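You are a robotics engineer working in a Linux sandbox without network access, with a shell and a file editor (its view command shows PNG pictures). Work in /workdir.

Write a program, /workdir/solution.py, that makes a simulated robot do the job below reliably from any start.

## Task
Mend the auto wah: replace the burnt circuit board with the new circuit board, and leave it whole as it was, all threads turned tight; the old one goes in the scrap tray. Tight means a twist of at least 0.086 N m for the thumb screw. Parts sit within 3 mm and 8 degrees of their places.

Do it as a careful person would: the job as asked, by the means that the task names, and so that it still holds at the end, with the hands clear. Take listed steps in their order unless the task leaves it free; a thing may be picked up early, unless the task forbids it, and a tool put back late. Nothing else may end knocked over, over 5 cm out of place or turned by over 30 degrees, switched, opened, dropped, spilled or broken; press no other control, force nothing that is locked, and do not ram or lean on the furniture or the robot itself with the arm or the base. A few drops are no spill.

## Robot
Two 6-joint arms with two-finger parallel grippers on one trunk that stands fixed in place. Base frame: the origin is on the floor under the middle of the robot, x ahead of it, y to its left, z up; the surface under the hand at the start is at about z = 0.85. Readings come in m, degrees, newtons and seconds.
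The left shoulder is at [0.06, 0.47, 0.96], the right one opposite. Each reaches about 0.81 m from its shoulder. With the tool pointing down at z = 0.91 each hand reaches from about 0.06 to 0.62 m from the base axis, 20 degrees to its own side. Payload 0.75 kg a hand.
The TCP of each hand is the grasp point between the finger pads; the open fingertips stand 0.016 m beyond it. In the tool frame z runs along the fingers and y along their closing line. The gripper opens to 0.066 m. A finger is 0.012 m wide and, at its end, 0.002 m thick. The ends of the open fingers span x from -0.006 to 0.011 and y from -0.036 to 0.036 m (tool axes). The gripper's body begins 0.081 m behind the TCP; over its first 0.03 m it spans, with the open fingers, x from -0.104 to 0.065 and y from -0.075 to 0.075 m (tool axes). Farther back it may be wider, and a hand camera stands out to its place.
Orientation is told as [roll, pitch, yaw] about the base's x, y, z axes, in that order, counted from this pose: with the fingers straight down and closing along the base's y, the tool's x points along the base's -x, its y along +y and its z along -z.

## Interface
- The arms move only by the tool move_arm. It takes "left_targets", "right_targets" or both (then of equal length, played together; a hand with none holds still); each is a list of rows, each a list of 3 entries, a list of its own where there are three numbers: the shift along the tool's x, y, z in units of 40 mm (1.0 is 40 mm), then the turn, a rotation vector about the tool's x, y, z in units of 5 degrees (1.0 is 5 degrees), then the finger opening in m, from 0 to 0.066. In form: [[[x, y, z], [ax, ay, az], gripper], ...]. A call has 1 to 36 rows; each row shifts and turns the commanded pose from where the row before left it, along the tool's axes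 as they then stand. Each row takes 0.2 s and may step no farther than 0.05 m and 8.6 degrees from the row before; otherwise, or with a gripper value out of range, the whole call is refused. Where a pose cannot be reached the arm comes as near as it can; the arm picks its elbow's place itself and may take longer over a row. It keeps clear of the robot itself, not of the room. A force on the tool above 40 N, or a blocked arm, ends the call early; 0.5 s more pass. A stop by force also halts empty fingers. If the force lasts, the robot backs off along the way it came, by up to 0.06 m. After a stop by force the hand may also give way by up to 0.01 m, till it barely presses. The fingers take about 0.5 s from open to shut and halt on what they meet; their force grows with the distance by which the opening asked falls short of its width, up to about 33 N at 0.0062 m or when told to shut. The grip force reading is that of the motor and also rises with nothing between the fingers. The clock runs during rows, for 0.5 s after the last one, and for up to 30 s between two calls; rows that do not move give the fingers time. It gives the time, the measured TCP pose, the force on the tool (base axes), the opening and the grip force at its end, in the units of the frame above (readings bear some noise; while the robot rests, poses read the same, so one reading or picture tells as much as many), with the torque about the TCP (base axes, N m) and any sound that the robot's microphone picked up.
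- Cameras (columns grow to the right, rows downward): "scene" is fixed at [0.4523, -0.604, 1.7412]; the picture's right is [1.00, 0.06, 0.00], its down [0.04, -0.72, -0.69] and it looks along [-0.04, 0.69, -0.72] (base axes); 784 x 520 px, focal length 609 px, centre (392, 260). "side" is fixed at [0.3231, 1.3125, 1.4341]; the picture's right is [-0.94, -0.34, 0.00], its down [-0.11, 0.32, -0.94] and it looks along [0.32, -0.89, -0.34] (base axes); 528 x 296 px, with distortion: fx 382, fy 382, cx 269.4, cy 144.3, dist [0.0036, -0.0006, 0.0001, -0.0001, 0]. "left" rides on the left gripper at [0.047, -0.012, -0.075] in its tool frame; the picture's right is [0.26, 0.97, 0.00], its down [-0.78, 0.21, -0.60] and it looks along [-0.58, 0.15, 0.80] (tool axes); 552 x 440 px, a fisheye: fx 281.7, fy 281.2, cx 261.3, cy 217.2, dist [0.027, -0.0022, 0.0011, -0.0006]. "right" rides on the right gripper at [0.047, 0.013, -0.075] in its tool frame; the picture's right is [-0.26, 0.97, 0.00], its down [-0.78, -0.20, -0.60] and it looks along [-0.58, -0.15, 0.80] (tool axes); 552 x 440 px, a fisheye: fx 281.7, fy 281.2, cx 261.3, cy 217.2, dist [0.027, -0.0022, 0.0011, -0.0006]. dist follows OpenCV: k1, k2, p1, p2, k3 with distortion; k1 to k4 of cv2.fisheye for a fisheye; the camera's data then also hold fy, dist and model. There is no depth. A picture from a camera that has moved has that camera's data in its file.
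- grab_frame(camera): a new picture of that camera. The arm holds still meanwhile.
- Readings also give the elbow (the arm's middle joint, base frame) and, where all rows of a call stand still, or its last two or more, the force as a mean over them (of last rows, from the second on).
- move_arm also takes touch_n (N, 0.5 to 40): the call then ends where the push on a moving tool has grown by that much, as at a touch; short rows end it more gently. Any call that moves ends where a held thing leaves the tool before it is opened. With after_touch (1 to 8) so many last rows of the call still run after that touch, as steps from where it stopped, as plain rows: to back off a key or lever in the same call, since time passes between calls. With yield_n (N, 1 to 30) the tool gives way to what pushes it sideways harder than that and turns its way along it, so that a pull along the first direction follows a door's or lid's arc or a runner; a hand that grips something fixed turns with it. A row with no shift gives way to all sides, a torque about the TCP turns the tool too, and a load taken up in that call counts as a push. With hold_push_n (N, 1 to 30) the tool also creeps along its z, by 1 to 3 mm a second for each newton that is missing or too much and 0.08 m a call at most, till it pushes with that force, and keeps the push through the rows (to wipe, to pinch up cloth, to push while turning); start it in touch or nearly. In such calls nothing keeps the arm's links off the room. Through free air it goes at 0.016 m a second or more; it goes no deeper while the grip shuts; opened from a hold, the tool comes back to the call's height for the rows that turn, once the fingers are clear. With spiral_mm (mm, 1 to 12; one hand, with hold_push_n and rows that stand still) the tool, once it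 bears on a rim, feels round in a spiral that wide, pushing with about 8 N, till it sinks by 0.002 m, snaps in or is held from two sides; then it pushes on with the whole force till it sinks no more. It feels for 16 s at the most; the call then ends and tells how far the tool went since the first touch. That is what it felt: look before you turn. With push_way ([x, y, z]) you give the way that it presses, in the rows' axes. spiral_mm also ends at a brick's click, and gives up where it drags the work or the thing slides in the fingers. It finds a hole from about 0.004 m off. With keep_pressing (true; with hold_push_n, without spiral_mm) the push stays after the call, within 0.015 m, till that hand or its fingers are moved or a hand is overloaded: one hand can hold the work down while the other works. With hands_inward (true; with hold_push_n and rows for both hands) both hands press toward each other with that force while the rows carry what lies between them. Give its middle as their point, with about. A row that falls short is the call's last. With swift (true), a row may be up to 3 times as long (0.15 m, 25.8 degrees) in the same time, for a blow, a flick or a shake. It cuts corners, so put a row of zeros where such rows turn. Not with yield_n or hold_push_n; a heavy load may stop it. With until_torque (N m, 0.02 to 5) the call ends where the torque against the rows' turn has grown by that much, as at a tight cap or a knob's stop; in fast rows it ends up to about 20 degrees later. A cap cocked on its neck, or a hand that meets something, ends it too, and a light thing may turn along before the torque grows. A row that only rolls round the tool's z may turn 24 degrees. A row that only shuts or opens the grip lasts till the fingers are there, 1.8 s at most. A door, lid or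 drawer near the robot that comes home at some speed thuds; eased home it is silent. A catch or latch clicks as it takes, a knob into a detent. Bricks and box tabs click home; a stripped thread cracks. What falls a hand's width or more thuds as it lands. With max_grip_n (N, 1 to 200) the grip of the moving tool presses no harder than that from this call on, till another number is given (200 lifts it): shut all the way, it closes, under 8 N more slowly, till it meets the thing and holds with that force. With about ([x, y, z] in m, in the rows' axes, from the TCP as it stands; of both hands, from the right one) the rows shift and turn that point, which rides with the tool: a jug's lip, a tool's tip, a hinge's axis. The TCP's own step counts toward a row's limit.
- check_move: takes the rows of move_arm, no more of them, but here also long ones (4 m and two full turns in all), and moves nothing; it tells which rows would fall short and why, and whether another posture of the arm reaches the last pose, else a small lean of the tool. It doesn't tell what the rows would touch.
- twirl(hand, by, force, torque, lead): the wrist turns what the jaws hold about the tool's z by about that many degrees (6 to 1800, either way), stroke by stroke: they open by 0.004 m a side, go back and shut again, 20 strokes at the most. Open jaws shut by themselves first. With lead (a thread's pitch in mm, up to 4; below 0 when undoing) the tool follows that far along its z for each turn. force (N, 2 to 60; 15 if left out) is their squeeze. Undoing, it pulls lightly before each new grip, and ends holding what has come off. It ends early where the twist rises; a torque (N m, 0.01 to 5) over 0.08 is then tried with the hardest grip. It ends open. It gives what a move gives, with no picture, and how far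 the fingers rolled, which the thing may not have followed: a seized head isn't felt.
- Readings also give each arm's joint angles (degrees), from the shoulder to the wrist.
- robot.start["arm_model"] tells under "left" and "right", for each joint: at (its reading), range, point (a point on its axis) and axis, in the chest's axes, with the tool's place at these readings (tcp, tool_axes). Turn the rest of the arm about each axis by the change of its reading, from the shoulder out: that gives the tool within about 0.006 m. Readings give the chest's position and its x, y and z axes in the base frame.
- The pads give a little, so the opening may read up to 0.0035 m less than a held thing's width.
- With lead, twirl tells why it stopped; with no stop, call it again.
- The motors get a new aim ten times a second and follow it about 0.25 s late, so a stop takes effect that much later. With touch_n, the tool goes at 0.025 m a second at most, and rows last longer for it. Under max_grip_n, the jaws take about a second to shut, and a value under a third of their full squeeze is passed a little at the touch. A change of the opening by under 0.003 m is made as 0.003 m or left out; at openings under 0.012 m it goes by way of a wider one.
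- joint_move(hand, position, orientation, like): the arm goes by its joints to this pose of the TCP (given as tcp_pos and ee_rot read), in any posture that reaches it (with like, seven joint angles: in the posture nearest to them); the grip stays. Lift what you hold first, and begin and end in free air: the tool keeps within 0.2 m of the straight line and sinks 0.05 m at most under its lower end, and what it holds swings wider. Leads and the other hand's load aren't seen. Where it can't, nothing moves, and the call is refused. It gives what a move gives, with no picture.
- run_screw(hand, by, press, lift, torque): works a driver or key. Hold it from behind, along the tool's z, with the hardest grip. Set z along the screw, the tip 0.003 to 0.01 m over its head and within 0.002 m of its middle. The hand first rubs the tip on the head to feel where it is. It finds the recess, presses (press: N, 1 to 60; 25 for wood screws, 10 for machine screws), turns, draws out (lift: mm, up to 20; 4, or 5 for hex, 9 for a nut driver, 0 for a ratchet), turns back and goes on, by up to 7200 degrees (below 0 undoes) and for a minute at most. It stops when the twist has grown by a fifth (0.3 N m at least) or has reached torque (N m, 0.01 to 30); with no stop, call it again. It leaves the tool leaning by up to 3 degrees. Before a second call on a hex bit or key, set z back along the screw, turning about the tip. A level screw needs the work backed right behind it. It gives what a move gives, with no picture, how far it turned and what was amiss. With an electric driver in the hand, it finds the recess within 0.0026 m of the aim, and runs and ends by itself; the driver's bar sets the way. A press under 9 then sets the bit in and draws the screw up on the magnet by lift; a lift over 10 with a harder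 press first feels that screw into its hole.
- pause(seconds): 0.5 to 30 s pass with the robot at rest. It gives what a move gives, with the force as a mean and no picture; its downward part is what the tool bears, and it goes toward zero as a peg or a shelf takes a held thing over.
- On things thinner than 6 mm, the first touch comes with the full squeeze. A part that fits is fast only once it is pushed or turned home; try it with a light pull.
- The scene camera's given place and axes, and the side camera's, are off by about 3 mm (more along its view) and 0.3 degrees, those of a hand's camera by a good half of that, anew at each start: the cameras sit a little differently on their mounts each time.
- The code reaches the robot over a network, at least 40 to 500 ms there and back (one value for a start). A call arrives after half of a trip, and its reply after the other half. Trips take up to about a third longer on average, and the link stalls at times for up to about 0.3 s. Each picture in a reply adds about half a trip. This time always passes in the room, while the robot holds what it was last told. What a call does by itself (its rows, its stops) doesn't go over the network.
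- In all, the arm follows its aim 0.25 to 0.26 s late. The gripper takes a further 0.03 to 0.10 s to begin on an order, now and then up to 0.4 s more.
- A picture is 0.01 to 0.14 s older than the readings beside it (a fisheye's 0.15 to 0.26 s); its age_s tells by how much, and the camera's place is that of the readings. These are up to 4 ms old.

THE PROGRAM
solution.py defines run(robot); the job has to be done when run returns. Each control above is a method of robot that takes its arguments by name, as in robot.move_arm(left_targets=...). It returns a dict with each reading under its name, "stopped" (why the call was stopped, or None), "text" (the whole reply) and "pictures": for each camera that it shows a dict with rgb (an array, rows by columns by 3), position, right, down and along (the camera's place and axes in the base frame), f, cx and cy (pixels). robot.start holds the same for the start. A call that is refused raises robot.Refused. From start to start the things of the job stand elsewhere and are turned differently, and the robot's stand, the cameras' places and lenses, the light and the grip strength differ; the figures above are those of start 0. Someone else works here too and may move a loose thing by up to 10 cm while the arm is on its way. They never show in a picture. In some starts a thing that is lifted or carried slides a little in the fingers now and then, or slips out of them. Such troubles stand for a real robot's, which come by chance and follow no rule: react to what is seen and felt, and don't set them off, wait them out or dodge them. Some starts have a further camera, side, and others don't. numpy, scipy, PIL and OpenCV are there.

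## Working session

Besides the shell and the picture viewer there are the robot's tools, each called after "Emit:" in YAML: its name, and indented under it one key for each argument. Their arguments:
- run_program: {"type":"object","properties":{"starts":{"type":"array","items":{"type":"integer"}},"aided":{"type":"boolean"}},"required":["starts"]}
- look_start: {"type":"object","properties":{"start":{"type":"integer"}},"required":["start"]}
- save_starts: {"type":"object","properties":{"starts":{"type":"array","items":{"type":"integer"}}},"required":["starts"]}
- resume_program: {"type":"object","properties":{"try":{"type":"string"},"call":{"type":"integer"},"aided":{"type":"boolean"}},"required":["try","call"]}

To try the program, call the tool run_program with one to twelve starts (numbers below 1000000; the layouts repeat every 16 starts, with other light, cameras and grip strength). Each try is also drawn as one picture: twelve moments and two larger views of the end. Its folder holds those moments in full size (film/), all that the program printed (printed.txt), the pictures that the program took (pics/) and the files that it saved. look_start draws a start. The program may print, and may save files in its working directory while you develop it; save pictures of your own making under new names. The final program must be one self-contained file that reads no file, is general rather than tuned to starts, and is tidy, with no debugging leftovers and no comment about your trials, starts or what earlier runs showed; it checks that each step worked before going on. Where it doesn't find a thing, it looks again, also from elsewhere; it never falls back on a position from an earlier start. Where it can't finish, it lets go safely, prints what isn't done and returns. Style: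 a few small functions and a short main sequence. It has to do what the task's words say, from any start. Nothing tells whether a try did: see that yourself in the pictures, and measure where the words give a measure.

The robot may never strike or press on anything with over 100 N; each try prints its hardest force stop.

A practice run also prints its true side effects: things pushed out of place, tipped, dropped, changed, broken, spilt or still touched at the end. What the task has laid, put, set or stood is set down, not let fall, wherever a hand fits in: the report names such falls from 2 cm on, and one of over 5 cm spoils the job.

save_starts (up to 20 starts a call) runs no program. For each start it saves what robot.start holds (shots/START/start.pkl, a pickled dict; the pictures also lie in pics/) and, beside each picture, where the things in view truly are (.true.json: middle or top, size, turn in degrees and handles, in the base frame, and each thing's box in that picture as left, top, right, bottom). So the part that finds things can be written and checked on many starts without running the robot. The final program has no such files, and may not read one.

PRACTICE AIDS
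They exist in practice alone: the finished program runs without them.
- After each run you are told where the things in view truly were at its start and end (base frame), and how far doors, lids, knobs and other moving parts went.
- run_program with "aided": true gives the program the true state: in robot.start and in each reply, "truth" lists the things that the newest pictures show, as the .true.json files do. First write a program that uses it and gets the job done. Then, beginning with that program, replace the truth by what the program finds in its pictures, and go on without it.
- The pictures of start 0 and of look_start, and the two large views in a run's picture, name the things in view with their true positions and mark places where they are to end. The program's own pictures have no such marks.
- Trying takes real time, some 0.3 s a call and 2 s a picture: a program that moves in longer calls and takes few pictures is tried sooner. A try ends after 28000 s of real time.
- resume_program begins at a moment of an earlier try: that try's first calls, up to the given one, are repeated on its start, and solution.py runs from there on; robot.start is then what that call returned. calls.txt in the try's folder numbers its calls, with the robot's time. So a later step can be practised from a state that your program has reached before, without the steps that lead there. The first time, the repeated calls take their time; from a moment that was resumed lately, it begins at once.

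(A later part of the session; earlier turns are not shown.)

```bash
cd /workdir; cat src/a_core.py src/b_track.py
```

```text
"""Replace the burnt circuit board of the auto wah."""
import cv2
import numpy as np
from scipy.spatial.transform import Rotation

MM = 0.001
DEG = np.pi / 180
TIP = 0.016                                  # fingertips beyond the TCP
WIDE = 0.066                                 # fingers fully open
POINT_DOWN = np.diag([-1.0, 1.0, -1.0])


class Trouble(Exception):
    """A step could not be done."""


# ---------------------------------------------------------------- poses (4 x 4 matrices)

def pose(place=(0, 0, 0), turn=np.eye(3)):
    matrix = np.eye(4)
    matrix[:3, :3], matrix[:3, 3] = turn, place
    return matrix


def spin(vector):
    return cv2.Rodrigues(np.asarray(vector, float))[0]


def flat(x, y, z, yaw=0.0):
    return pose((x, y, z), spin((0, 0, yaw)))


def yaw_of(frame):
    return np.arctan2(frame[1, 0], frame[0, 0])


def wrap(angle):
    return (angle + np.pi) % (2 * np.pi) - np.pi


def unit(vectors):
    return vectors / (np.linalg.norm(vectors, axis=-1, keepdims=True) + 1e-12)


def carry(frame, points):
    return np.asarray(points) @ frame[:3, :3].T + frame[:3, 3]


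def nudged(frame, step):
    """The frame shifted by step[:3] and turned about its own origin by step[3:], in outer axes."""
    return pose(frame[:3, 3] + step[:3], spin(step[3:]) @ frame[:3, :3])


def step_to(goal, frame):
    """The step that nudges frame onto goal."""
    turn = Rotation.from_matrix(goal[:3, :3] @ frame[:3, :3].T).as_rotvec()
    return np.r_[goal[:3, 3] - frame[:3, 3], turn]


def line(start, end, pace):
    """Poses on the straight way from start to end, a row apart."""
    step = step_to(end, start)
    count = int(max(norm(step[:3]) / pace, norm(step[3:]) / (8 * DEG))) + 1
    return [nudged(start, step * (k + 1) / count) for k in range(count)]


def raised(frame, height):
    return pose(frame[:3, 3] + (0, 0, height), frame[:3, :3])


inv = np.linalg.inv
norm = np.linalg.norm


# ---------------------------------------------------------------- cameras

class Picture:
    """One picture with its lens model."""

    def __init__(self, data):
        self.rgb = cv2.GaussianBlur(data["rgb"].astype(np.float32), (0, 0), 0.7)
        self.focal = np.array([data["f"], data.get("fy", data["f"])])
        self.centre = np.array([data["cx"], data["cy"]])
        self.fisheye = data["dist"] if data.get("model") == "fisheye" else None
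        u, _, v = np.linalg.svd(np.array([data["right"], data["down"], data["along"]]).T)
        self.frame = pose(data["position"], u @ v)
        self.hidden = np.zeros(self.rgb.shape[:2], bool)

    def pixels(self, points):
        """Pixels of points given in the camera's axes."""
        if self.fisheye is None:
            return self.centre + self.focal * points[..., :2] / np.maximum(points[..., 2:], 1e-3)
        radius = np.hypot(points[..., 0], points[..., 1]) + 1e-12
        angle = np.arctan2(radius, points[..., 2])
        bent = angle * np.polyval([*self.fisheye[::-1], 1], np.minimum(angle, 1.4) ** 2)
        return self.centre + self.focal * points[..., :2] * (bent / radius)[..., None]

    def shows(self, uv):
        height, width = self.hidden.shape
        inside = ((uv > 3) & (uv < (width - 4, height - 4))).all(-1)
        if self.fisheye is not None:
            inside &= norm(uv - self.centre, axis=-1) < 1.04 * self.focal[0]
        at = np.clip(np.rint(uv), 0, (width - 1, height - 1)).astype(int)
        return inside & ~self.hidden[at[..., 1], at[..., 0]]

    def sample(self, uv):
        """Colours at a 2-D array of pixels."""
        uv = uv.astype(np.float32)
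        return cv2.remap(self.rgb, uv[..., 0], uv[..., 1], cv2.INTER_LINEAR, borderMode=cv2.BORDER_REPLICATE)


# How much a colour looks like each kind of surface.
LIKENESS = {
    "dark": lambda c: -c.max(-1),
    "hole": lambda c: -c.mean(-1),
    "finger": lambda c: -np.minimum(c.max(-1), 150),
    "green": lambda c: 1.5 * (c[..., 1] - c[..., 0]),
    "yellow": lambda c: c[..., 0] - c[..., 2],
    "grey": lambda c: c[..., 2] - c[..., 0],
    "blue": lambda c: 2 * (c[..., 2] - c[..., 1]),
    "navy": lambda c: 2 * (c[..., 2] - c[..., 1]) - 0.3 * c[..., 0],
    "red": lambda c: c[..., 0] - c[..., 1],
}


def contrast(kind, inner, outer):
    """How clear an edge is. The kind "any" takes every change of colour, unless the inner side is the yellower."""
    if kind == "any":
        return norm(inner - outer, axis=-1) - np.maximum(contrast("yellow", inner, outer), 0)
    return LIKENESS[kind](inner) - LIKENESS[kind](outer)


def find_edges(picture, kind, uv, normals, reach):
    """Offsets along the outward normals of the best edges, and their contrast."""
    along = np.arange(-reach - 1.5, reach + 1.6, 0.5)
    colours = picture.sample(uv[:, None] + along[:, None] * normals[:, None])
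    along = along[2:-2]
    rise = contrast(kind, colours[:, :-4], colours[:, 4:])
    best = 1 + np.argmax((rise * np.exp(-0.35 * (along / reach) ** 2))[:, 1:-1], axis=1)
    before, peak, after = (rise[np.arange(len(uv)), best + k] for k in (-1, 0, 1))
    between = 0.5 * (before - after) / np.minimum(before - 2 * peak + after, -1e-6)
    return along[best] + 0.5 * np.clip(between, -1, 1), peak


def robust_fit(misses, x, scale, rounds=4):
    """Gauss-Newton on pixel misses with a Cauchy loss; x is in units of its own prior spread."""
    for _ in range(rounds):
        miss = misses(x)
        slope = np.array([(misses(x + 1e-3 * e) - miss) / 1e-3 for e in np.eye(len(x))]).T
        weight = 1 / (1 + (miss / scale) ** 2) / max(scale, 1.0) ** 2
        x = x - np.linalg.solve(slope.T @ (slope * weight[:, None]) + np.eye(len(x)), slope.T @ (weight * miss) + x)
    return x


# ---------------------------------------------------------------- shapes

def box(x0, x1, y0, y1, z0, z1):
    return np.array([(x, y, z) for x in (x0, x1) for y in (y0, y1) for z in {z0, z1}]) * MM


def drum(x, y, z0, z1, radius, sides=28):
    angles = np.arange(sides) * 2 * np.pi / sides
    return np.array([(x + radius * np.cos(a), y + radius * np.sin(a), z) for a in angles for z in {z0, z1}]) * MM


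def outline(body, eye, spacing=3 * MM, trim=2 * MM):
    """Points on the outline of a convex body seen from eye, and the outline's direction there."""
    rays = body - eye
    axis = unit(rays.mean(0))
    across = unit(np.cross(axis, (0.3, 0.9, 0.1)))
    seen = np.c_[rays @ across, rays @ np.cross(axis, across)] / np.maximum(rays @ axis, 1e-3)[:, None]
    ring = body[cv2.convexHull((seen * 1000).astype(np.float32), returnPoints=False).ravel()]
    points, ways = [], []
    for a, b in zip(ring, np.roll(ring, -1, 0)):
        length = norm(b - a)
        count = int((length - 2 * trim) / spacing) + 1
        parts = np.linspace(trim / length, 1 - trim / length, count) if count > 1 else [0.5]
        points += [a + (b - a) * part for part in parts]
        ways += [(b - a) / length] * len(parts)
    return np.array(points), np.array(ways)


def behind(points, eye, solid):
    """Which points the bounding box of a solid hides from eye."""
    rays = points - eye + 1e-12
    ends = np.array([(solid.min(0) + 0.3 * MM - eye) / rays, (solid.max(0) - 0.3 * MM - eye) / rays])
    enter, leave = ends.min(0).max(1), ends.max(0).min(1)
    return (enter < leave) & (enter < 0.995) & (leave > 0)


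def finger_rim(gap, side):
    """The corners of a finger's outline, in the tool frame."""
    corners = np.array([(15.8, 17.1, -20), (8.4, 1.7, 16), (8.4, 0.1, 16), (-1.2, 0.1, 16), (-17.8, 4.8, -30)]) * MM
    return (corners + (0, gap / 2, 0)) * (1, side, 1)


def finger_mask(picture, mount, gap):
    mask = np.zeros(picture.hidden.shape, np.uint8)
    roots = np.array([(22, 30, -50), (22, 6, -50), (-28, 7, -58), (-28, 30, -58)]) * MM
    for side in (-1, 1):
        blade, hub = ((part + (0, gap / 2, 0)) * (1, side, 1) for part in (roots, box(0, 25.5, 3, 32, -70, -36)))
        for body in (np.vstack([finger_rim(gap, side), blade]), hub):
            points = np.linspace(body[:, None], body[None], 7).reshape(-1, 3)
            uv = picture.pixels(carry(inv(mount), points))
            cv2.fillConvexPoly(mask, cv2.convexHull(np.rint(uv).astype(np.int32)), 1)
    return cv2.dilate(mask, np.ones((9, 9), np.uint8)) > 0


def image_normals(picture, to_camera, points, ways):
    uv = picture.pixels(carry(to_camera, points))
    along = unit(picture.pixels(carry(to_camera, points + 0.1 * MM * ways)) - uv)
    return uv, np.c_[along[:, 1], -along[:, 0]]


def best_shift(picture, groups, span):
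    """The shift in pixels that lays outline points, given as (kind, uv, normals), on the clearest edges."""
    steps = np.arange(-span, span + 1, 2.0)
    shifts = np.stack(np.meshgrid(steps, steps), -1).reshape(-1, 2)
    score = -2e-4 * norm(shifts, axis=1) ** 2
    for kind, uv, normals in groups:
        at = uv + shifts[:, None]
        rise = contrast(kind, picture.sample(at - 2.5 * normals), picture.sample(at + 2.5 * normals))
        score += (np.clip(rise / 60, -0.5, 1) * picture.shows(at)).sum(1) * (0.3 if kind == "any" else 1)
    return shifts[np.argmax(score)]


def calibrate_mount(picture, mount, gap):
    """The camera's true place on the hand, from the outline of the open fingers; and how well it fits."""
    points, ways = [], []
    for side in (-1, 1):
        rim = finger_rim(gap, side)
        for k, first, last, count in ((0, 0.25, 0.95, 12), (2, 0.15, 0.85, 8), (3, 0.04, 0.8, 14)):
            points += list(rim[k] + np.linspace(first, last, count)[:, None] * (rim[k + 1] - rim[k]))
            ways += [-side * unit(rim[k + 1] - rim[k])] * count
    points, ways = np.array(points), np.array(ways)
    spread = np.array([3 * MM] * 3 + [0.2 * DEG] * 3)
    x = np.zeros(6)
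    uv, normals = image_normals(picture, inv(mount), points, ways)
    near_tip = points[:, 2] > 4 * MM
    shift = best_shift(picture, [("finger", uv[near_tip], normals[near_tip])], 24)
    for reach in (8, 5, 3, 2):
        uv, normals = image_normals(picture, inv(nudged(mount, x * spread)), points, ways)
        offsets, strength = find_edges(picture, "finger", uv + shift, normals, reach)
        found, shift = uv + shift + offsets[:, None] * normals, 0

        def misses(x):
            at = picture.pixels(carry(inv(nudged(mount, x * spread)), points))
            return ((at - found) * normals).sum(1) * (strength > 15)
        x = robust_fit(misses, x, max(0.6, reach / 4))
    return nudged(mount, x * spread), np.mean((abs(misses(x)) < 1) & (strength > 15))


# ---------------------------------------------------------------- finding and tracking things by their outlines

def spread(xy, z, tilt, yaw):
    """How unsure a pose is, from mm and degrees."""
    return np.array([xy * MM, xy * MM, z * MM, tilt * DEG, tilt * DEG, yaw * DEG])


FIXED = spread(0, 0, 0, 0)
SEEN = 0.6                                  # share of its outline by which a thing is recognised


class Thing:
    """A rigid thing: convex parts as (kind of surface, corners), the solids that hide others, and its pose."""

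    def __init__(self, name, parts, solids, size, base=0.0, grip=None):
        self.name, self.parts, self.solids, self.grip = name, parts, solids, grip
        self.size = np.array(size) * MM     # of the room that it takes up
        self.base = base                    # height of its frame over what it lies on
        self.on, self.frame = None, None    # the thing or hand that carries it, if any, and its pose there
        self.passed = None                  # that pose as it was when the thing came there
        self.match, self.enough = 0.0, SEEN  # share of its outline that the last picture confirmed, and the least needed
        self.home = None                    # a seat where it is kept meanwhile, if not on the mat
        self.flanks = []                    # further parts, which show only while it sits in no other thing
        self.twin = None                    # another thing that looks much like it
        self.turns_show = True              # its outline tells how it is turned
        self.reversible = True              # it looks the same when turned half round

    def world(self, trial={}):
        """Its pose in the base frame; trial may hold other poses for it and for its carriers."""
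        frame = trial.get(self, self.frame)
        return frame if self.on is None else self.on.world(trial) @ frame

    @property
    def seen(self):
        return self.match > self.enough

    def root(self):
        return self.on.root() if isinstance(self.on, Thing) else self

    def pass_to(self, carrier):
        self.on, self.frame = carrier, self.world() if carrier is None else inv(carrier.world()) @ self.world()
        self.passed = self.frame


def likely_poses(picture, camera, thing, near, span, count=4, grain=2 * MM, rim=50):
    """Level poses at near's height and within span of it where a top view shows the thing's outline best."""
    steps = np.arange(-int(span / grain) - rim, int(span / grain) + rim + 1) * grain
    grid = np.stack(np.meshgrid(steps, steps, [0.0], indexing="ij"), -1)[:, :, 0] + near[:3, 3]
    inner = len(steps) - 2 * rim
    yaws = np.arange(48) * np.pi / 24
    scores = np.zeros((len(yaws), inner, inner), np.float32)
    for kind, body in thing.parts:
        if np.ptp(body[:, :2], axis=0).min() < 12 * MM:
            continue
        uv = picture.pixels(carry(inv(camera), grid + (0, 0, body[:, 2].max())))
        view, seen = picture.sample(uv), picture.shows(uv).astype(np.uint8)
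        seen = cv2.erode(seen, np.ones((5, 5), np.uint8))
        rises = []
        for angle in yaws[::2]:
            dx, dy = 1.5 * np.cos(angle), 1.5 * np.sin(angle)
            sides = [cv2.warpAffine(view, np.array([[1, 0, k * dy], [0, 1, k * dx]]), seen.shape) for k in (1, -1)]
            rises.append((np.clip(contrast(kind, *sides) / 40, -0.5, 1) * seen * (0.4 if kind == "any" else 1)))
        points, ways = outline(body, np.array([0, 0, 9.0]), spacing=6 * MM)
        outward = np.arctan2(ways[:, 1], ways[:, 0]) + np.pi / 2
        for score, yaw in zip(scores, yaws):
            cells = np.rint(carry(flat(0, 0, 0, yaw), points)[:, :2] / grain).astype(int) + rim
            for (i, j), way in zip(cells, np.rint((outward + yaw) / yaws[2]).astype(int)):
                score += rises[way % len(rises)][i:i + inner, j:j + inner]
    for _ in range(count):
        k, i, j = np.unravel_index(np.argmax(scores), scores.shape)
        yield flat(*grid[i + rim, j + rim], yaws[k])
        scores[np.arange(k - 4, k + 5) % len(yaws), max(i - 8, 0):i + 9, max(j - 8, 0):j + 9] = 0


def visible_outline(picture, camera, thing, frames):
    """Per part: kind, outline points in the thing's axes, their pixels and outward normals."""
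    to_camera = inv(camera) @ frames[thing]
    eye = inv(to_camera)[:3, 3]
    for kind, body in thing.parts + ([] if isinstance(thing.on, Thing) else thing.flanks):
        if carry(to_camera, body)[:, 2].min() < 0.01:
            continue
        points, ways = outline(body, eye)
        uv, normals = image_normals(picture, to_camera, points, ways)
        seen = picture.shows(uv)
        for other, frame in frames.items():
            into = inv(frame) @ frames[thing]
            for solid in other.solids:
                if solid is not body:
                    seen &= ~behind(carry(into, points), carry(into, eye), solid)
        if seen.any():
            yield kind, points[seen], uv[seen], normals[seen]


def track(picture, holder, mount, spreads, others=(), search=0):
    """Fit the poses of the camera's holder and of things to a picture; spreads tell how unsure each is.

    Each thing is first sought, with what it carries, within search pixels. Sets their match, returns the poses."""
    things = [thing for thing in spreads if thing is not holder]
    scale = np.concatenate([*spreads.values(), [0.4]])
    for k, thing in enumerate(spreads):
        scale[6 * k + 3:6 * k + 6] *= thing is holder or thing.turns_show
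    free = scale > 0

    def state(x):
        steps = np.zeros(len(scale))
        steps[free] = x * scale[free]
        trial = {t: t.frame @ nudged(np.eye(4), steps[6 * k:6 * k + 6]) for k, t in enumerate(spreads)}
        return trial, holder.world(trial) @ mount, steps[-1]

    def misses(x):
        trial, camera, bloom = state(x)
        to_camera = {thing: inv(camera) @ thing.world(trial) for thing in things}
        return np.concatenate([
            (((picture.pixels(carry(to_camera[thing], points)) - found) * normals).sum(1) - bloom * (kind == "dark")) * ok
            for thing, points, found, normals, kind, ok in edges] + [[0.0]])

    x = np.zeros(free.sum())
    for reach in (7, 5, 3, 2, 2):
        trial, camera, _ = state(x)
        frames = {thing: thing.world(trial) for thing in (*things, *others)}
        groups = [(thing, *group) for thing in things for group in visible_outline(picture, camera, thing, frames)]
        shifts = {root: best_shift(picture, [(k, uv, n) for t, k, _, uv, n in groups if t.root() is root], search)
                  for root in {thing.root() for thing in things}}
        search, edges = 0, []
        for thing, kind, points, uv, normals in groups:
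            uv = uv + shifts[thing.root()]
            offsets, strength = find_edges(picture, kind, uv, normals, min(reach, 4 if kind == "any" else 7))
            clear = strength > (12 if kind == "any" else 16)
            edges.append((thing, points, uv + offsets[:, None] * normals, normals, kind, clear))
        x = robust_fit(misses, x, max(0.6, reach / 4), rounds=3)
    close = np.split(abs(misses(x)) < 1, np.cumsum([len(edge[1]) for edge in edges]))
    for thing in things:
        own = [(c, *edge[4:]) for c, edge in zip(close, edges) if edge[0] is thing]
        sought = sum(clear.sum() + (~clear).sum() * (0.5 if kind == "any" else 1) for _, kind, clear in own)
        thing.match = sum((c & clear).sum() for c, _, clear in own) / max(sought, 10)
    debug_fit(picture, edges, close)  # DEV
    return state(x)[0]


def search_for(picture, camera, thing, near, span, others, heights=(0,)):
    """Look for a thing round near, lying flat or askew at some heights; sets its pose if it is recognised."""
    holder = Thing("camera", [], [], ())
    holder.frame = pose(camera[:3, 3])
    before, thing.on, fits = (thing.on, thing.frame), None, [(0, near)]
    for height in heights:
        spreads = {holder: spread(0, 4, 1, 0), thing: spread(4, 8, 12, 5) if height else spread(4, 0, 0, 5)}
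        for thing.frame in likely_poses(picture, camera, thing, raised(near, height), span):
            frame = track(picture, holder, pose(turn=camera[:3, :3]), spreads, others)[thing]
            if thing.twin not in others or norm(step_to(frame, thing.twin.world())[:3]) > 30 * MM:
                fits.append((thing.match, frame))
    debug_print("   search", thing.name, [(round(float(m), 2), f[:3, 3].round(3).tolist(), round(yaw_of(f) / DEG)) for m, f in fits[1:]])  # DEV
    good = 0.85 * max(match for match, _ in fits)
    thing.match, frame = next(fit for fit in fits if fit[0] >= good)
    if thing.reversible and frame[:2, 0] @ near[:2, 0] < 0:
        frame = frame @ flat(0, 0, 0, np.pi)
    thing.on, thing.frame = (None, frame) if thing.match > SEEN else before
    return thing.match > SEEN
```

```bash
cd /workdir; cat src/c_things.py src/d_hand.py
```

```text
# ---------------------------------------------------------------- the things, in mm and in their own axes
# Seen from above, each has its long side along y; the case's and plate's origin is the middle of the rim.

TABLE = 0.85
RIM = TABLE + 58 * MM
MAT = np.array([(-120, -305), (160, 330)]) * MM             # corners of the work mat, from the cradle
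BOARD_SEAT = flat(0, 0, -24 * MM)                           # in the case
BATTERY_SEAT = flat(0, -16 * MM, 1.6 * MM)                  # on a board
SCREW_SEATS = [flat(0, y * MM, 3 * MM) for y in (51, -51)]  # on the plate
THREAD = 4 * MM                                             # a screw that is undone rests this much higher
RACK_PLACE = flat(-75 * MM, 0, -41.5 * MM)                  # from the case
RACK_SEATS = [flat(0, y * MM, -1 * MM) for y in (22, -22)]
TRAY_FLOOR = 4 * MM


class Grip:
    """The ways to hold a thing: poses of the tool in its axes, each with a cost."""

    def __init__(self, width, opening, tips, yaws):
        self.width, self.opening = width * MM, opening * MM
        tools, costs = [], []
        for tip, tip_cost in tips.items():
            for yaw, yaw_cost in yaws.items():
                for lean in np.array([0, 4, -4, 8, -8, 12, -12, 16, -17, 20, 25]) * DEG:
                    place = flat(*np.array(tip) * MM + (0, 0, 4 * MM * abs(np.sin(lean))), yaw * DEG)
                    tools.append(place @ pose(turn=spin((0, -lean, 0)) @ POINT_DOWN) @ pose((-2 * MM, 0, -TIP)))
                    costs.append(tip_cost + yaw_cost + (lean / (13 * DEG)) ** 2)
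        self.tools, self.costs = np.array(tools), np.array(costs)


def make_case():
    walls = [box(*sorted((44 * k, 47 * k)), -59.5, 59.5, -50, 0) for k in (1, -1)]
    walls += [box(-47, 47, *sorted((56.6 * k, 59.5 * k)), -50, 0) for k in (1, -1)]
    parts = [("hole", box(-44, 44, -56.6, 56.6, 0, 0))] + [("grey", drum(0, y, 0, 0, 5, sides=16)) for y in (51, -51)]
    return Thing("case", parts, walls, (180, 170))


def make_plate():
    handle, sheet = box(-31.7, 31.7, -17.8, 17.8, 3, 11), box(-48, 48, -60.5, 60.5, -1, 3)
    grip = Grip(35.3, 50, {(0, 0, 5): 0, (-8, 0, 5): 0.1}, {0: 0, 180: 0.5})
    parts = [("dark", handle), ("any", box(-47, 47, -59.5, 59.5, 3, 3))]
    parts += [("hole", drum(0, y, 3, 3, 2.65, sides=12)) for y in (51, -51)]
    return Thing("back plate", parts, [handle, sheet], (94, 119), 3 * MM, grip)


def make_screw():
    head = drum(0, 0, 1.3, 9.2, 7.8)
    screw = Thing("thumb screw", [("dark", head)], [head], (16, 16), 0, Grip(14.5, 26, {(0, 0, 3.5): 0}, {0: 0}))
    screw.enough, screw.turns_show = 0.3, False
    return screw


def make_rack():
    return Thing("screw rack", [("hole", drum(0, y, 0, 0, 2.4, sides=14)) for y in (22, -22)], [], ())


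def make_lid():
    """The closed pedal as it looks from afar."""
    lid = make_plate()
    lid.name = "pedal"
    lid.parts[2:] = [("dark", carry(seat, make_screw().solids[0])) for seat in SCREW_SEATS]
    return lid


def make_board(name, knob_kind):
    sheet, knob = box(-33, 33, -45, 45, 0, 1.6), drum(0, 25.2, 1.6, 18, 9.15)
    bars = [box(*sorted((a * x, a * 27.3)), *sorted((b * y - 16, b * 16.3 - 16)), 1.6, 8.1)
            for a in (1, -1) for b in (1, -1) for x, y in ((17, 13.9), (24.9, 5.9))]
    parts = [("green", box(-33, 33, -45, 45, 1.6, 1.6)), (knob_kind, drum(0, 25.2, 18, 18, 9.15))]
    grip = Grip(18.4, 32, {(0, 25.2, 5.5): 0}, {90: 0, 75: 0.1, 105: 0.1, 60: 0.5, 120: 0.5})
    board = Thing(name, parts + [("dark", bar) for bar in bars], [sheet, knob, *bars], (66, 90), 0, grip)
    board.enough, board.reversible = 0.5, False
    return board


def make_battery():
    top, body = box(-24.4, 20.1, -12.9, 12.9, 17, 17), box(-23.6, 20.1, -12.9, 12.9, 1, 17)
    grip = Grip(25.4, 35, {(0, 0, 5): 0}, {0: 0, 180: 0.5})
    battery = Thing("battery", [("blue", top)], [body], (56, 56), 0, grip)
    battery.flanks = [("navy", body)]
    return battery


def make_tray():
    return Thing("scrap tray", [("red", box(-57.5, 57.5, -75, 75, 0, 28))], [], (115, 150))


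# ---------------------------------------------------------------- the hands

PLAY = np.array([0.20, 0.68, 0.40, 0.21, 0.19, 0.20]) * DEG     # how far each joint trails its aim
COARSE = np.array([0.3, 0, 0.4, 0, 0, 0]) * DEG                 # smaller turns of these are left to the wrist
FOCUS = pose((0, 0, 20 * MM))                                   # the point of the tool that is steered
WRIST = 0.2                                                     # behind the TCP
REACH = 0.598                                                   # from shoulder to wrist
ROLL = 165 * DEG                                                # of the last joint, either way
TRAVEL = RIM + 66 * MM                                          # TCP height at which a held thing clears all others
TOUCH = 4.5 * MM                                                # a hand that trails by this much more is held up


def upright(place, yaw):
    return flat(*place, yaw) @ pose(turn=POINT_DOWN)


def heading(tool):
    _, _, z, w = Rotation.from_matrix(tool[:3, :3] @ POINT_DOWN).as_quat()
    return 2 * np.arctan2(z, w)


def azimuth(vectors):
    return np.arctan2(vectors[..., 1], vectors[..., 0])


class Hand:
    """One arm. It takes true poses; error is what its readings are off by, sag what they trail the aim by."""

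    def __init__(self, robot, side):
        self.robot, self.side = robot, side
        self.model = robot.start["arm_model"][side]
        self.shoulder = np.add(self.model["point"][1], robot.start["chest position"])
        self.error, self.bias = np.zeros(6), np.zeros(6)
        self.anchor = self.error            # the error as last seen at the pedal
        self.note(robot.start)
        self.aim, self.opening = upright(nudged(self.read, self.sag(self.read))[:3, 3].round(4), 0), WIDE
        self.mount_fit = -1
        self.calibrate(Picture(robot.start["pictures"][side]))
        self.rest = upright(self.shoulder * (1, 0.9, 1) + (0.24, 0, 0.11), 0)

    def note(self, reply):
        self.reply = reply
        turn = Rotation.from_euler("xyz", reply[self.side + "_ee_rot"], degrees=True).as_matrix()
        self.read = pose(reply[self.side + "_tcp_pos"], turn @ POINT_DOWN)
        self.gap = reply[self.side + "_finger_gap"]
        self.joints = np.array(reply[self.side + "_joint angles"]) * DEG

    def calibrate(self, picture):
        mount, fit = calibrate_mount(picture, inv(self.read) @ picture.frame, self.gap)
        debug_print("   mount", self.side, mount[:3, 3], fit)  # DEV
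        if fit > self.mount_fit:
            self.mount, self.mount_fit = mount, fit

    @property
    def tool(self):
        return nudged(self.read, self.error)

    frame = tool

    def world(self, trial={}):
        return trial.get(self, self.tool)

    def jacobian(self, offset=np.zeros(3)):
        frame, axes, points = np.eye(4), [], []
        for axis, point, at, angle in zip(self.model["axis"], self.model["point"], self.model["at"], self.joints):
            if any(axis):
                axes.append(frame[:3, :3] @ axis)
                points.append(carry(frame, point))
                frame = frame @ pose(point, spin(np.multiply(axis, angle - at * DEG))) @ pose(np.negative(point))
        return np.c_[np.cross(axes, carry(frame, self.model["tcp"]) + offset - np.array(points)), axes].T

    def arm(self, tools):
        """From the shoulder to the wrist, for poses of the tool."""
        return tools[..., :3, 3] - self.error[:3] - WRIST * tools[..., :3, 2] @ spin(self.error[3:]) - self.shoulder

    def sag(self, tool):
        """The arm's weight bends it the more the farther it reaches; bias is the part that was learnt."""
        x, y, _ = tool[:3, 3] - self.shoulder
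        return self.bias + (0, 0, 20 * MM * (x * x + y * y), 2.2 * DEG * y, -2.2 * DEG * x, 0)

    def rolled(self, tool):
        """The angle of the last joint for a pose of the tool."""
        return wrap(heading(tool) - self.error[5] - azimuth(self.arm(tool)))

    def strain(self, tools):
        """How awkward it is to work at these level poses and just over them; infinite where it can't be done."""
        arm = self.arm(tools)
        stretch = norm(arm + (0, 0, 35 * MM), axis=-1)
        roll = wrap(azimuth(tools[..., :3, 1]) - np.pi / 2 - self.error[5] - azimuth(arm))
        possible = (stretch < REACH) & (stretch > 0.34) & (abs(roll) < ROLL)
        return np.where(possible, 2 * np.maximum(1 - (REACH - stretch) / (30 * MM), 0) ** 2, np.inf)

    def reachable(self, goal):
        """The goal, leant outward as far as the arm's length needs."""
        for _ in range(4):
            arm = self.arm(goal)
            lean = np.cross(goal[:3, 2], unit(arm)) * max(norm(arm) - REACH, 0) / WRIST
            goal = nudged(goal @ FOCUS, np.r_[0, 0, 0, lean]) @ inv(FOCUS)
        return goal

    def miss(self, goal):
        return step_to(goal @ FOCUS, self.tool @ FOCUS)

    def is_at(self, goal, margin):
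        miss = self.miss(self.reachable(goal))
        return max(norm(miss[:2]), abs(miss[2]) / 3, norm(miss[3:]) * 0.08) < margin

    def send(self, aims, **options):
        """Move through these aims, which the robot keeps on a grid of 0.1 mm; a number sets the fingers."""
        for first in range(0, len(aims), 36):
            rows, last, opening = [], self.aim, self.opening
            for aim in aims[first:first + 36]:
                if np.isscalar(aim):
                    aim, opening = last, aim
                aim, axes = pose(aim[:3, 3].round(4), aim[:3, :3]), last[:3, :3]
                step, last = step_to(aim, last), aim
                rows.append([list(step[:3] @ axes / 0.04), list(step[3:] @ axes / (5 * DEG)), opening])
            self.note(self.robot.move_arm(**{self.side + "_targets": rows}, **options))
            self.aim, self.opening = last, opening
            debug_reply(self, "send")  # DEV
            if self.reply["stopped"]:
                self.aim = pose(self.read[:3, 3].round(4), self.read[:3, :3])
                if "until_torque" not in options or "torque" not in self.reply["stopped"]:
                    raise Trouble(f"the {self.side} hand was stopped: {self.reply['stopped']}")
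                return

    def shift(self, goal, pace=15 * MM):
        """Move straight to a pose, leading each joint by its play, and learn the bias from the outcome."""
        goal, before, slope = self.reachable(goal), self.read, self.jacobian()
        weighed = self.jacobian(self.tool[:3, 2] * FOCUS[2, 3]) / spread(0.2, 0.6, 1, 0.2)[:, None]
        wanted = self.miss(goal) / spread(0.2, 0.6, 1, 0.2)
        used = abs(np.linalg.solve(weighed, wanted)) >= COARSE
        turns = np.linalg.lstsq(weighed * used, wanted, rcond=None)[0]
        lead = PLAY * np.sign(turns) * (abs(turns) > 0.06 * DEG)
        step = step_to(goal, self.tool) if used.all() or max(abs(turns)) > 5 * DEG else slope @ turns
        self.send(line(self.aim, nudged(before, step + slope @ lead + self.sag(goal)), pace))
        limit = spread(4, 6, 1.2, 1.2)
        short = (step - step_to(self.read, before)).clip(-limit, limit)
        self.bias = (self.bias + short * (0.25 + 0.5 * abs(short) / limit)).clip(-1.5 * limit, 1.5 * limit)
        debug_miss(self, goal, before, turns, slope, False)  # DEV

    def settle(self, goal, margin=2 * MM):
        for _ in range(3):
            if not self.is_at(goal, margin):
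                self.shift(goal)

    def glide(self, goal, slack=18 * MM):
        """Sink to a pose by small shifts, since joints that keep turning one way have no play.

        Tells whether the hand got there without falling behind its aim by more than slack."""
        limit = self.read[2, 3] - self.aim[2, 3] + slack
        trace = []  # DEV
        while (miss := self.miss(goal))[2] < -0.8 * MM and self.read[2, 3] - self.aim[2, 3] < limit:
            trace.append((miss, self.read[2, 3] - self.aim[2, 3] - limit + slack))  # DEV
            aside = miss[:2] / max(norm(miss[:2]) / MM, 1) * (norm(miss[:2]) > 0.3 * MM)
            turn = np.clip(miss[5], -0.4 * DEG, 0.4 * DEG) * (abs(miss[5]) > 0.3 * DEG)
            self.send([nudged(self.aim, np.r_[aside, max(miss[2], -slack / 2, -3 * MM), 0, 0, turn])])
            limit += max(aside @ unit(self.arm(goal)[:2]), 0) / 2   # reaching out lifts a shoulder that sticks
        debug_glide(self, trace + [(miss, self.read[2, 3] - self.aim[2, 3] - limit + slack)], slack)  # DEV
        return miss[2] >= -0.8 * MM

    def touch_down(self):
        self.glide(raised(self.tool, -20 * MM), 1.2 * TOUCH)

    def rise(self):
        """Straight up out of the work, then on to the travel height."""
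        for height in (25 * MM, 1):
            room = TRAVEL - self.tool[2, 3]
            if room > 4 * MM:
                self.shift(raised(self.tool, min(height, room)), 8 * MM)

    def fly(self, goal):
        """Go to a pose over the goal at travel height or above, by a way that the wrist's roll allows."""
        self.rise()
        goal = self.reachable(raised(goal, max(TRAVEL - goal[2, 3], 0)))
        ends = []
        for tool in (nudged(self.aim, self.error - self.sag(self.aim)), goal):
            yaw = azimuth(self.arm(tool)) + self.rolled(tool) + self.error[5]
            tilt = Rotation.from_matrix(spin((0, 0, -yaw)) @ tool[:3, :3] @ POINT_DOWN).as_rotvec()
            ends.append(np.r_[carry(tool, (0, 0, -WRIST))[:2], tool[2, 3], yaw, tilt])
        way = ends[1] - ends[0]
        count = int(max(norm(way[:3]) / (25 * MM), (abs(way[3]) + norm(way[4:])) / (7 * DEG))) + 2
        aims = [self.aim]
        for x, y, z, yaw, *tilt in np.linspace(*ends, count + 1)[1:]:
            turn = spin((0, 0, yaw)) @ spin(tilt) @ POINT_DOWN
            tool = self.reachable(pose((x + WRIST * turn[0, 2], y + WRIST * turn[1, 2], z), turn))
            aims += line(aims[-1], nudged(tool, self.sag(tool) - self.error), 45 * MM)
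        self.send(aims[1:])

    def park(self):
        if not self.is_at(self.rest, 20 * MM):
            self.fly(self.rest)

    def grip(self, thing):
        self.send([0, 0])
        debug_reply(self, "gripped")  # DEV
        if abs(self.gap - thing.grip.width) > 2 * MM:
            raise Trouble(f"the grip on the {thing.name} failed")

    def release(self, opening):
        """Take the load off the joints and open the fingers."""
        self.send(line(self.aim, nudged(self.read, self.sag(self.read)), 10 * MM) + [opening, opening])

    def rolls(self, aim, angle, pace=23 * DEG):
        """Aims that turn the last joint to an angle."""
        turn = self.rolled(self.tool) - angle
        count = int(abs(turn) / pace) + 1
        return [aim @ flat(0, 0, 0, turn * (k + 1) / count) for k in range(count)]

    def wind(self, angle):
        """Hop up, turn the last joint to an angle there, and begin to sink again."""
        hop = line(self.aim, raised(self.aim, 18 * MM), 10 * MM)
        turns = self.rolls(hop[-1], angle)
        self.send(hop + turns + [raised(turns[-1], -8 * MM)])

    def wait(self):
        self.note(self.robot.pause(seconds=0.5))

    def picture(self):
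        self.wait()
        picture = Picture(self.robot.grab_frame(camera=self.side)["pictures"][self.side])
        if self.mount_fit < 0.85 and self.gap > WIDE - MM:
            self.calibrate(picture)
        picture.hidden = finger_mask(picture, self.mount, self.gap)
        return picture
```

```bash
cd /workdir; cat src/e_bench.py
```

```text
# ---------------------------------------------------------------- what is where

LYING = spread(15, 0, 0, 10)
SEATED = spread(0.7, 0, 0, 0.7)
HELD = spread(1, 1, 1.5, 2)
UNSURE = spread(3, 3, 4, 4)
THREADED = spread(0, 2, 0, 0)
FIRST_GUESSES = [(0, 0, z * MM, x * DEG, y * DEG, 0) for z in (0, 4, -4) for x in (0, 4, -4) for y in (0, 4, -4)]
PERCHES = np.array([0, 12, 35, 58]) * MM    # heights over the table at which a fallen thing may rest


class Seat:
    """The poses that a thing may take on another, and the heights over them at which it can get caught."""

    def __init__(self, on, frames, gates, leeway=2.0, slide=0.0):
        self.on, self.frames, self.gates, self.leeway = on, np.array(frames), np.array(gates) * MM, leeway * MM
        self.slide = slide * MM             # how far a thing may slide home by itself, if the fingers can't follow

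    def fits(self, thing, slide=0.0):
        steps = np.array([step_to(thing.world(), frame) for frame in self.on.world() @ self.frames])
        return (abs(steps) < self.leeway * np.array([1, 1, 0.8, 26, 26, 30]) + (0, 0, slide, 0, 0, 0)).all(1).any()

    def holds(self, thing):
        return thing.on is self.on and self.fits(thing)


class Bench:
    """The hands and the things, as far as they are known."""

    def __init__(self, robot):
        self.robot = robot
        self.hands = [Hand(robot, "left"), Hand(robot, "right")]
        self.case, self.plate, self.tray, self.battery = make_case(), make_plate(), make_tray(), make_battery()
        self.old, self.new = make_board("burnt board", "any"), make_board("new board", "yellow")
        self.old.twin, self.new.twin = self.new, self.old
        self.screws = [make_screw(), make_screw()]
        self.screws[0].twin, self.screws[1].twin = self.screws[::-1]
        self.rack = make_rack()
        self.things = [self.case, self.plate, self.tray, self.battery, self.old, self.new, *self.screws, self.rack]
        self.rack.on, self.rack.frame = self.case, RACK_PLACE
        self.plate.on, self.plate.frame = self.case, np.eye(4)
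        for screw, seat, hole in zip(self.screws, SCREW_SEATS, RACK_SEATS):
            screw.on, screw.frame, screw.home = self.plate, seat, Seat(self.rack, [hole], [13], leeway=4, slide=4)

    def known(self):
        return [thing for thing in self.things if thing.frame is not None and thing.root().frame is not None]

    def load(self, hand):
        return next((thing for thing in self.things if thing.on is hand), None)

    def context(self, thing):
        """What to look at in order to place a thing, and how unsure each is."""
        if thing is self.case and self.plate.on is not None:
            return {self.plate: FIXED} if self.plate.on is thing else {}
        if thing is self.rack:
            return {thing: spread(1.5, 0, 0, 1), **self.context(self.case)}
        if thing in self.screws and thing.on is self.plate:
            return {thing: THREADED, self.plate: FIXED}
        if thing.on is None or thing is self.plate:
            return {thing: FIXED}
        return {thing: SEATED, **self.context(thing.on)}

    def check_load(self, hand, picture):
        """Fit the pose of what the hand holds; it may have slid or swung in the fingers."""
        thing, fits = self.load(hand), []
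        held, as_before = thing.frame, np.clip(0.95 * thing.match, thing.enough, 0.8)
        swings = (0, 10, -10, 20, -20, 30, -30) if thing.turns_show else (0,)
        for swing, doubt, search in ((0, HELD, 0), *((swing, UNSURE, 24) for swing in swings)):
            thing.frame = FOCUS @ pose(turn=spin((0, swing * DEG, 0))) @ inv(FOCUS) @ thing.passed
            frame = track(picture, hand, hand.mount, {hand: FIXED, thing: doubt}, self.known(), search)[thing]
            fits.append((thing.match, frame))
            if thing.match > as_before:
                break
        good = 0.95 * max(match for match, _ in fits)
        thing.match, frame = next(fit for fit in fits if fit[0] >= good)
        thing.frame = frame if thing.seen else held
        if (abs(step_to(thing.frame, thing.passed)) > 2 * HELD).any():
            thing.passed = thing.frame
        debug_print("   load", _show(thing), [round(float(m), 2) for m, _ in fits])  # DEV

    def look(self, hand, spreads, search=0):
        """Correct the poses of the hand, its load and the things by a picture; tells whether the first was seen."""
        picture = hand.picture()
        debug_shot(hand, picture, spreads, search)  # DEV
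        if self.load(hand):
            self.check_load(hand, picture)
        if not spreads:
            return True

        def fit(error, doubt):
            hand.error = error
            poses = track(picture, hand, hand.mount, {hand: doubt, **spreads}, self.known(), search)
            return next(iter(spreads)).match, step_to(poses[hand], hand.read), poses

        if not hand.anchor.any():           # a hand's first look: its readings may be off by much
            _, hand.error, _ = max((fit(guess, UNSURE) for guess in FIRST_GUESSES), key=lambda found: found[0])
        _, error, poses = fit(hand.error, spread(3, 2, 0.5, 2) if search else spread(1.5, 1.5, 0.25, 0.5))
        for thing in [thing for thing in spreads if thing.seen]:
            hand.error = error
            if thing.root() is self.case or not hand.anchor.any():
                hand.anchor = hand.error
            while thing:
                thing.frame, thing = poses.get(thing, thing.frame), thing.on
        debug_look(hand, spreads)  # DEV
        return next(iter(spreads)).seen

    def use(self, hand):
        for other in self.hands:
            if other is not hand:
                other.park()

    def views(self, near, hand):
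        """Pictures of a place with their cameras' poses: the scene camera's first, unless a hand is there already."""
        offsets = [(0, 0), (-0.06, 0.08), (-0.06, -0.08), (0.04, 0.16), (0.04, -0.16)]
        for offset in offsets + [None] if hand else [None] + offsets:
            if offset is None:
                picture = Picture(self.robot.grab_frame(camera="scene")["pictures"]["scene"])
                yield picture, picture.frame
            else:
                view = upright((*near[:2, 3] + offset - (0.04, 0), TABLE + 0.2), 0)
                eye = min(self.hands, key=lambda h: norm(h.arm(view)) - 0.1 * (h is hand))
                self.use(eye)
                eye.opening = WIDE
                eye.fly(view)
                picture = eye.picture()
                debug_shot(eye, picture, {}, 0)  # DEV
                yield picture, eye.tool @ eye.mount

    def find(self, thing, near, span, hand=None):
        """Search for a thing round a place, from one view after another."""
        others = [other for other in self.known() if other is not thing and other.root() is not thing]
        face = make_lid() if thing is self.case is self.plate.on else thing
        near = flat(*near[:2, 3], RIM if thing is self.case else TABLE + thing.base, yaw_of(near))
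        for picture, camera in self.views(near, hand):
            heights = PERCHES if hand and thing.grip and picture.fisheye is not None else (0,)
            if search_for(picture, camera, face, near, span, others, heights):
                thing.on, thing.frame = None, face.frame
                return
        raise Trouble(f"the {face.name} was not found")

    def free_spots(self, thing):
        """Poses on the mat where the thing has room, and a cost for each."""
        centre = self.case.world()[:3, 3]
        xs, ys = (centre[k] + np.arange(*MAT[:, k], 15 * MM) for k in (0, 1))
        spots = np.array([flat(0, 0, TABLE + thing.base, yaw * DEG) for yaw in range(0, 360, 30)])
        spots = np.repeat(spots[None], len(xs) * len(ys), 0)
        spots[..., :2, 3] = np.stack(np.meshgrid(xs, ys), -1).reshape(-1, 1, 2)
        spots = spots.reshape(-1, 4, 4)
        grid = np.stack(np.meshgrid(*np.linspace(-thing.size / 2, thing.size / 2, 4).T, [0], [1]), -1).reshape(-1, 4)
        points = (spots @ grid.T).transpose(0, 2, 1)[..., :3]
        inside = np.minimum(points[..., :2] - centre[:2] - MAT[0], centre[:2] + MAT[1] - points[..., :2])
        room = inside.min((1, 2)) + 0.01
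        for other in self.known():
            if other.on is None and other is not thing:
                outside = abs(carry(inv(other.frame), points)[..., :2]) - other.size / 2
                room = np.minimum(room, outside.max(2).min(1))
        costs = 2 * norm(spots[:, :2, 3] - centre[:2], axis=1) + 20 * np.maximum(0.03 - room, 0)
        costs += 0.1 * abs(wrap(azimuth(spots[:, :3, 0]) - yaw_of(thing.world())))
        return spots[room > 0.01], costs[room > 0.01]

    def place_for(self, hand, thing):
        """The best seat, if any, and pose at which to set aside what the hand holds."""
        if thing.home:
            return thing.home, thing.home.frames[0]
        spots, costs = self.free_spots(thing)
        return None, spots[np.argmin(costs + np.minimum(hand.strain(spots @ inv(thing.frame)), 9))]

    def plan(self, thing, seat):
        """The hand, its grip, and the goal: on the seat, or on the mat if there is none or no hand gets there."""
        def strains(frames):
            return np.array([hand.strain(frames[:, None] @ thing.grip.tools) for hand in self.hands])

        spots, costs = self.free_spots(thing)
        goals, ends = [(None, spot) for spot in spots], strains(spots)
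        if seat:
            finals = strains(seat.on.world() @ seat.frames)
            onward = (ends + thing.grip.costs + finals.min(1, keepdims=True)).min((0, 2))
            costs = costs + np.minimum(onward, 9) + (np.inf if thing.home else 2)
            if thing.home or norm(step_to(thing.world(), seat.on.world())[:2]) > 0.09:
                goals += [(seat, frame) for frame in seat.frames]
                ends, costs = np.hstack([ends, finals]), np.r_[costs, np.zeros(len(seat.frames))]
        total = strains(thing.world()[None]) + thing.grip.costs + ends + costs[:, None]
        hand, goal, grip = np.unravel_index(np.argmin(total), total.shape)
        if np.isinf(total.min()):
            raise Trouble(f"no hand can move the {thing.name}")
        debug_plan(self, thing, hand, grip, goals[goal], total.min())  # DEV
        return self.hands[hand], thing.grip.tools[grip], *goals[goal]
```

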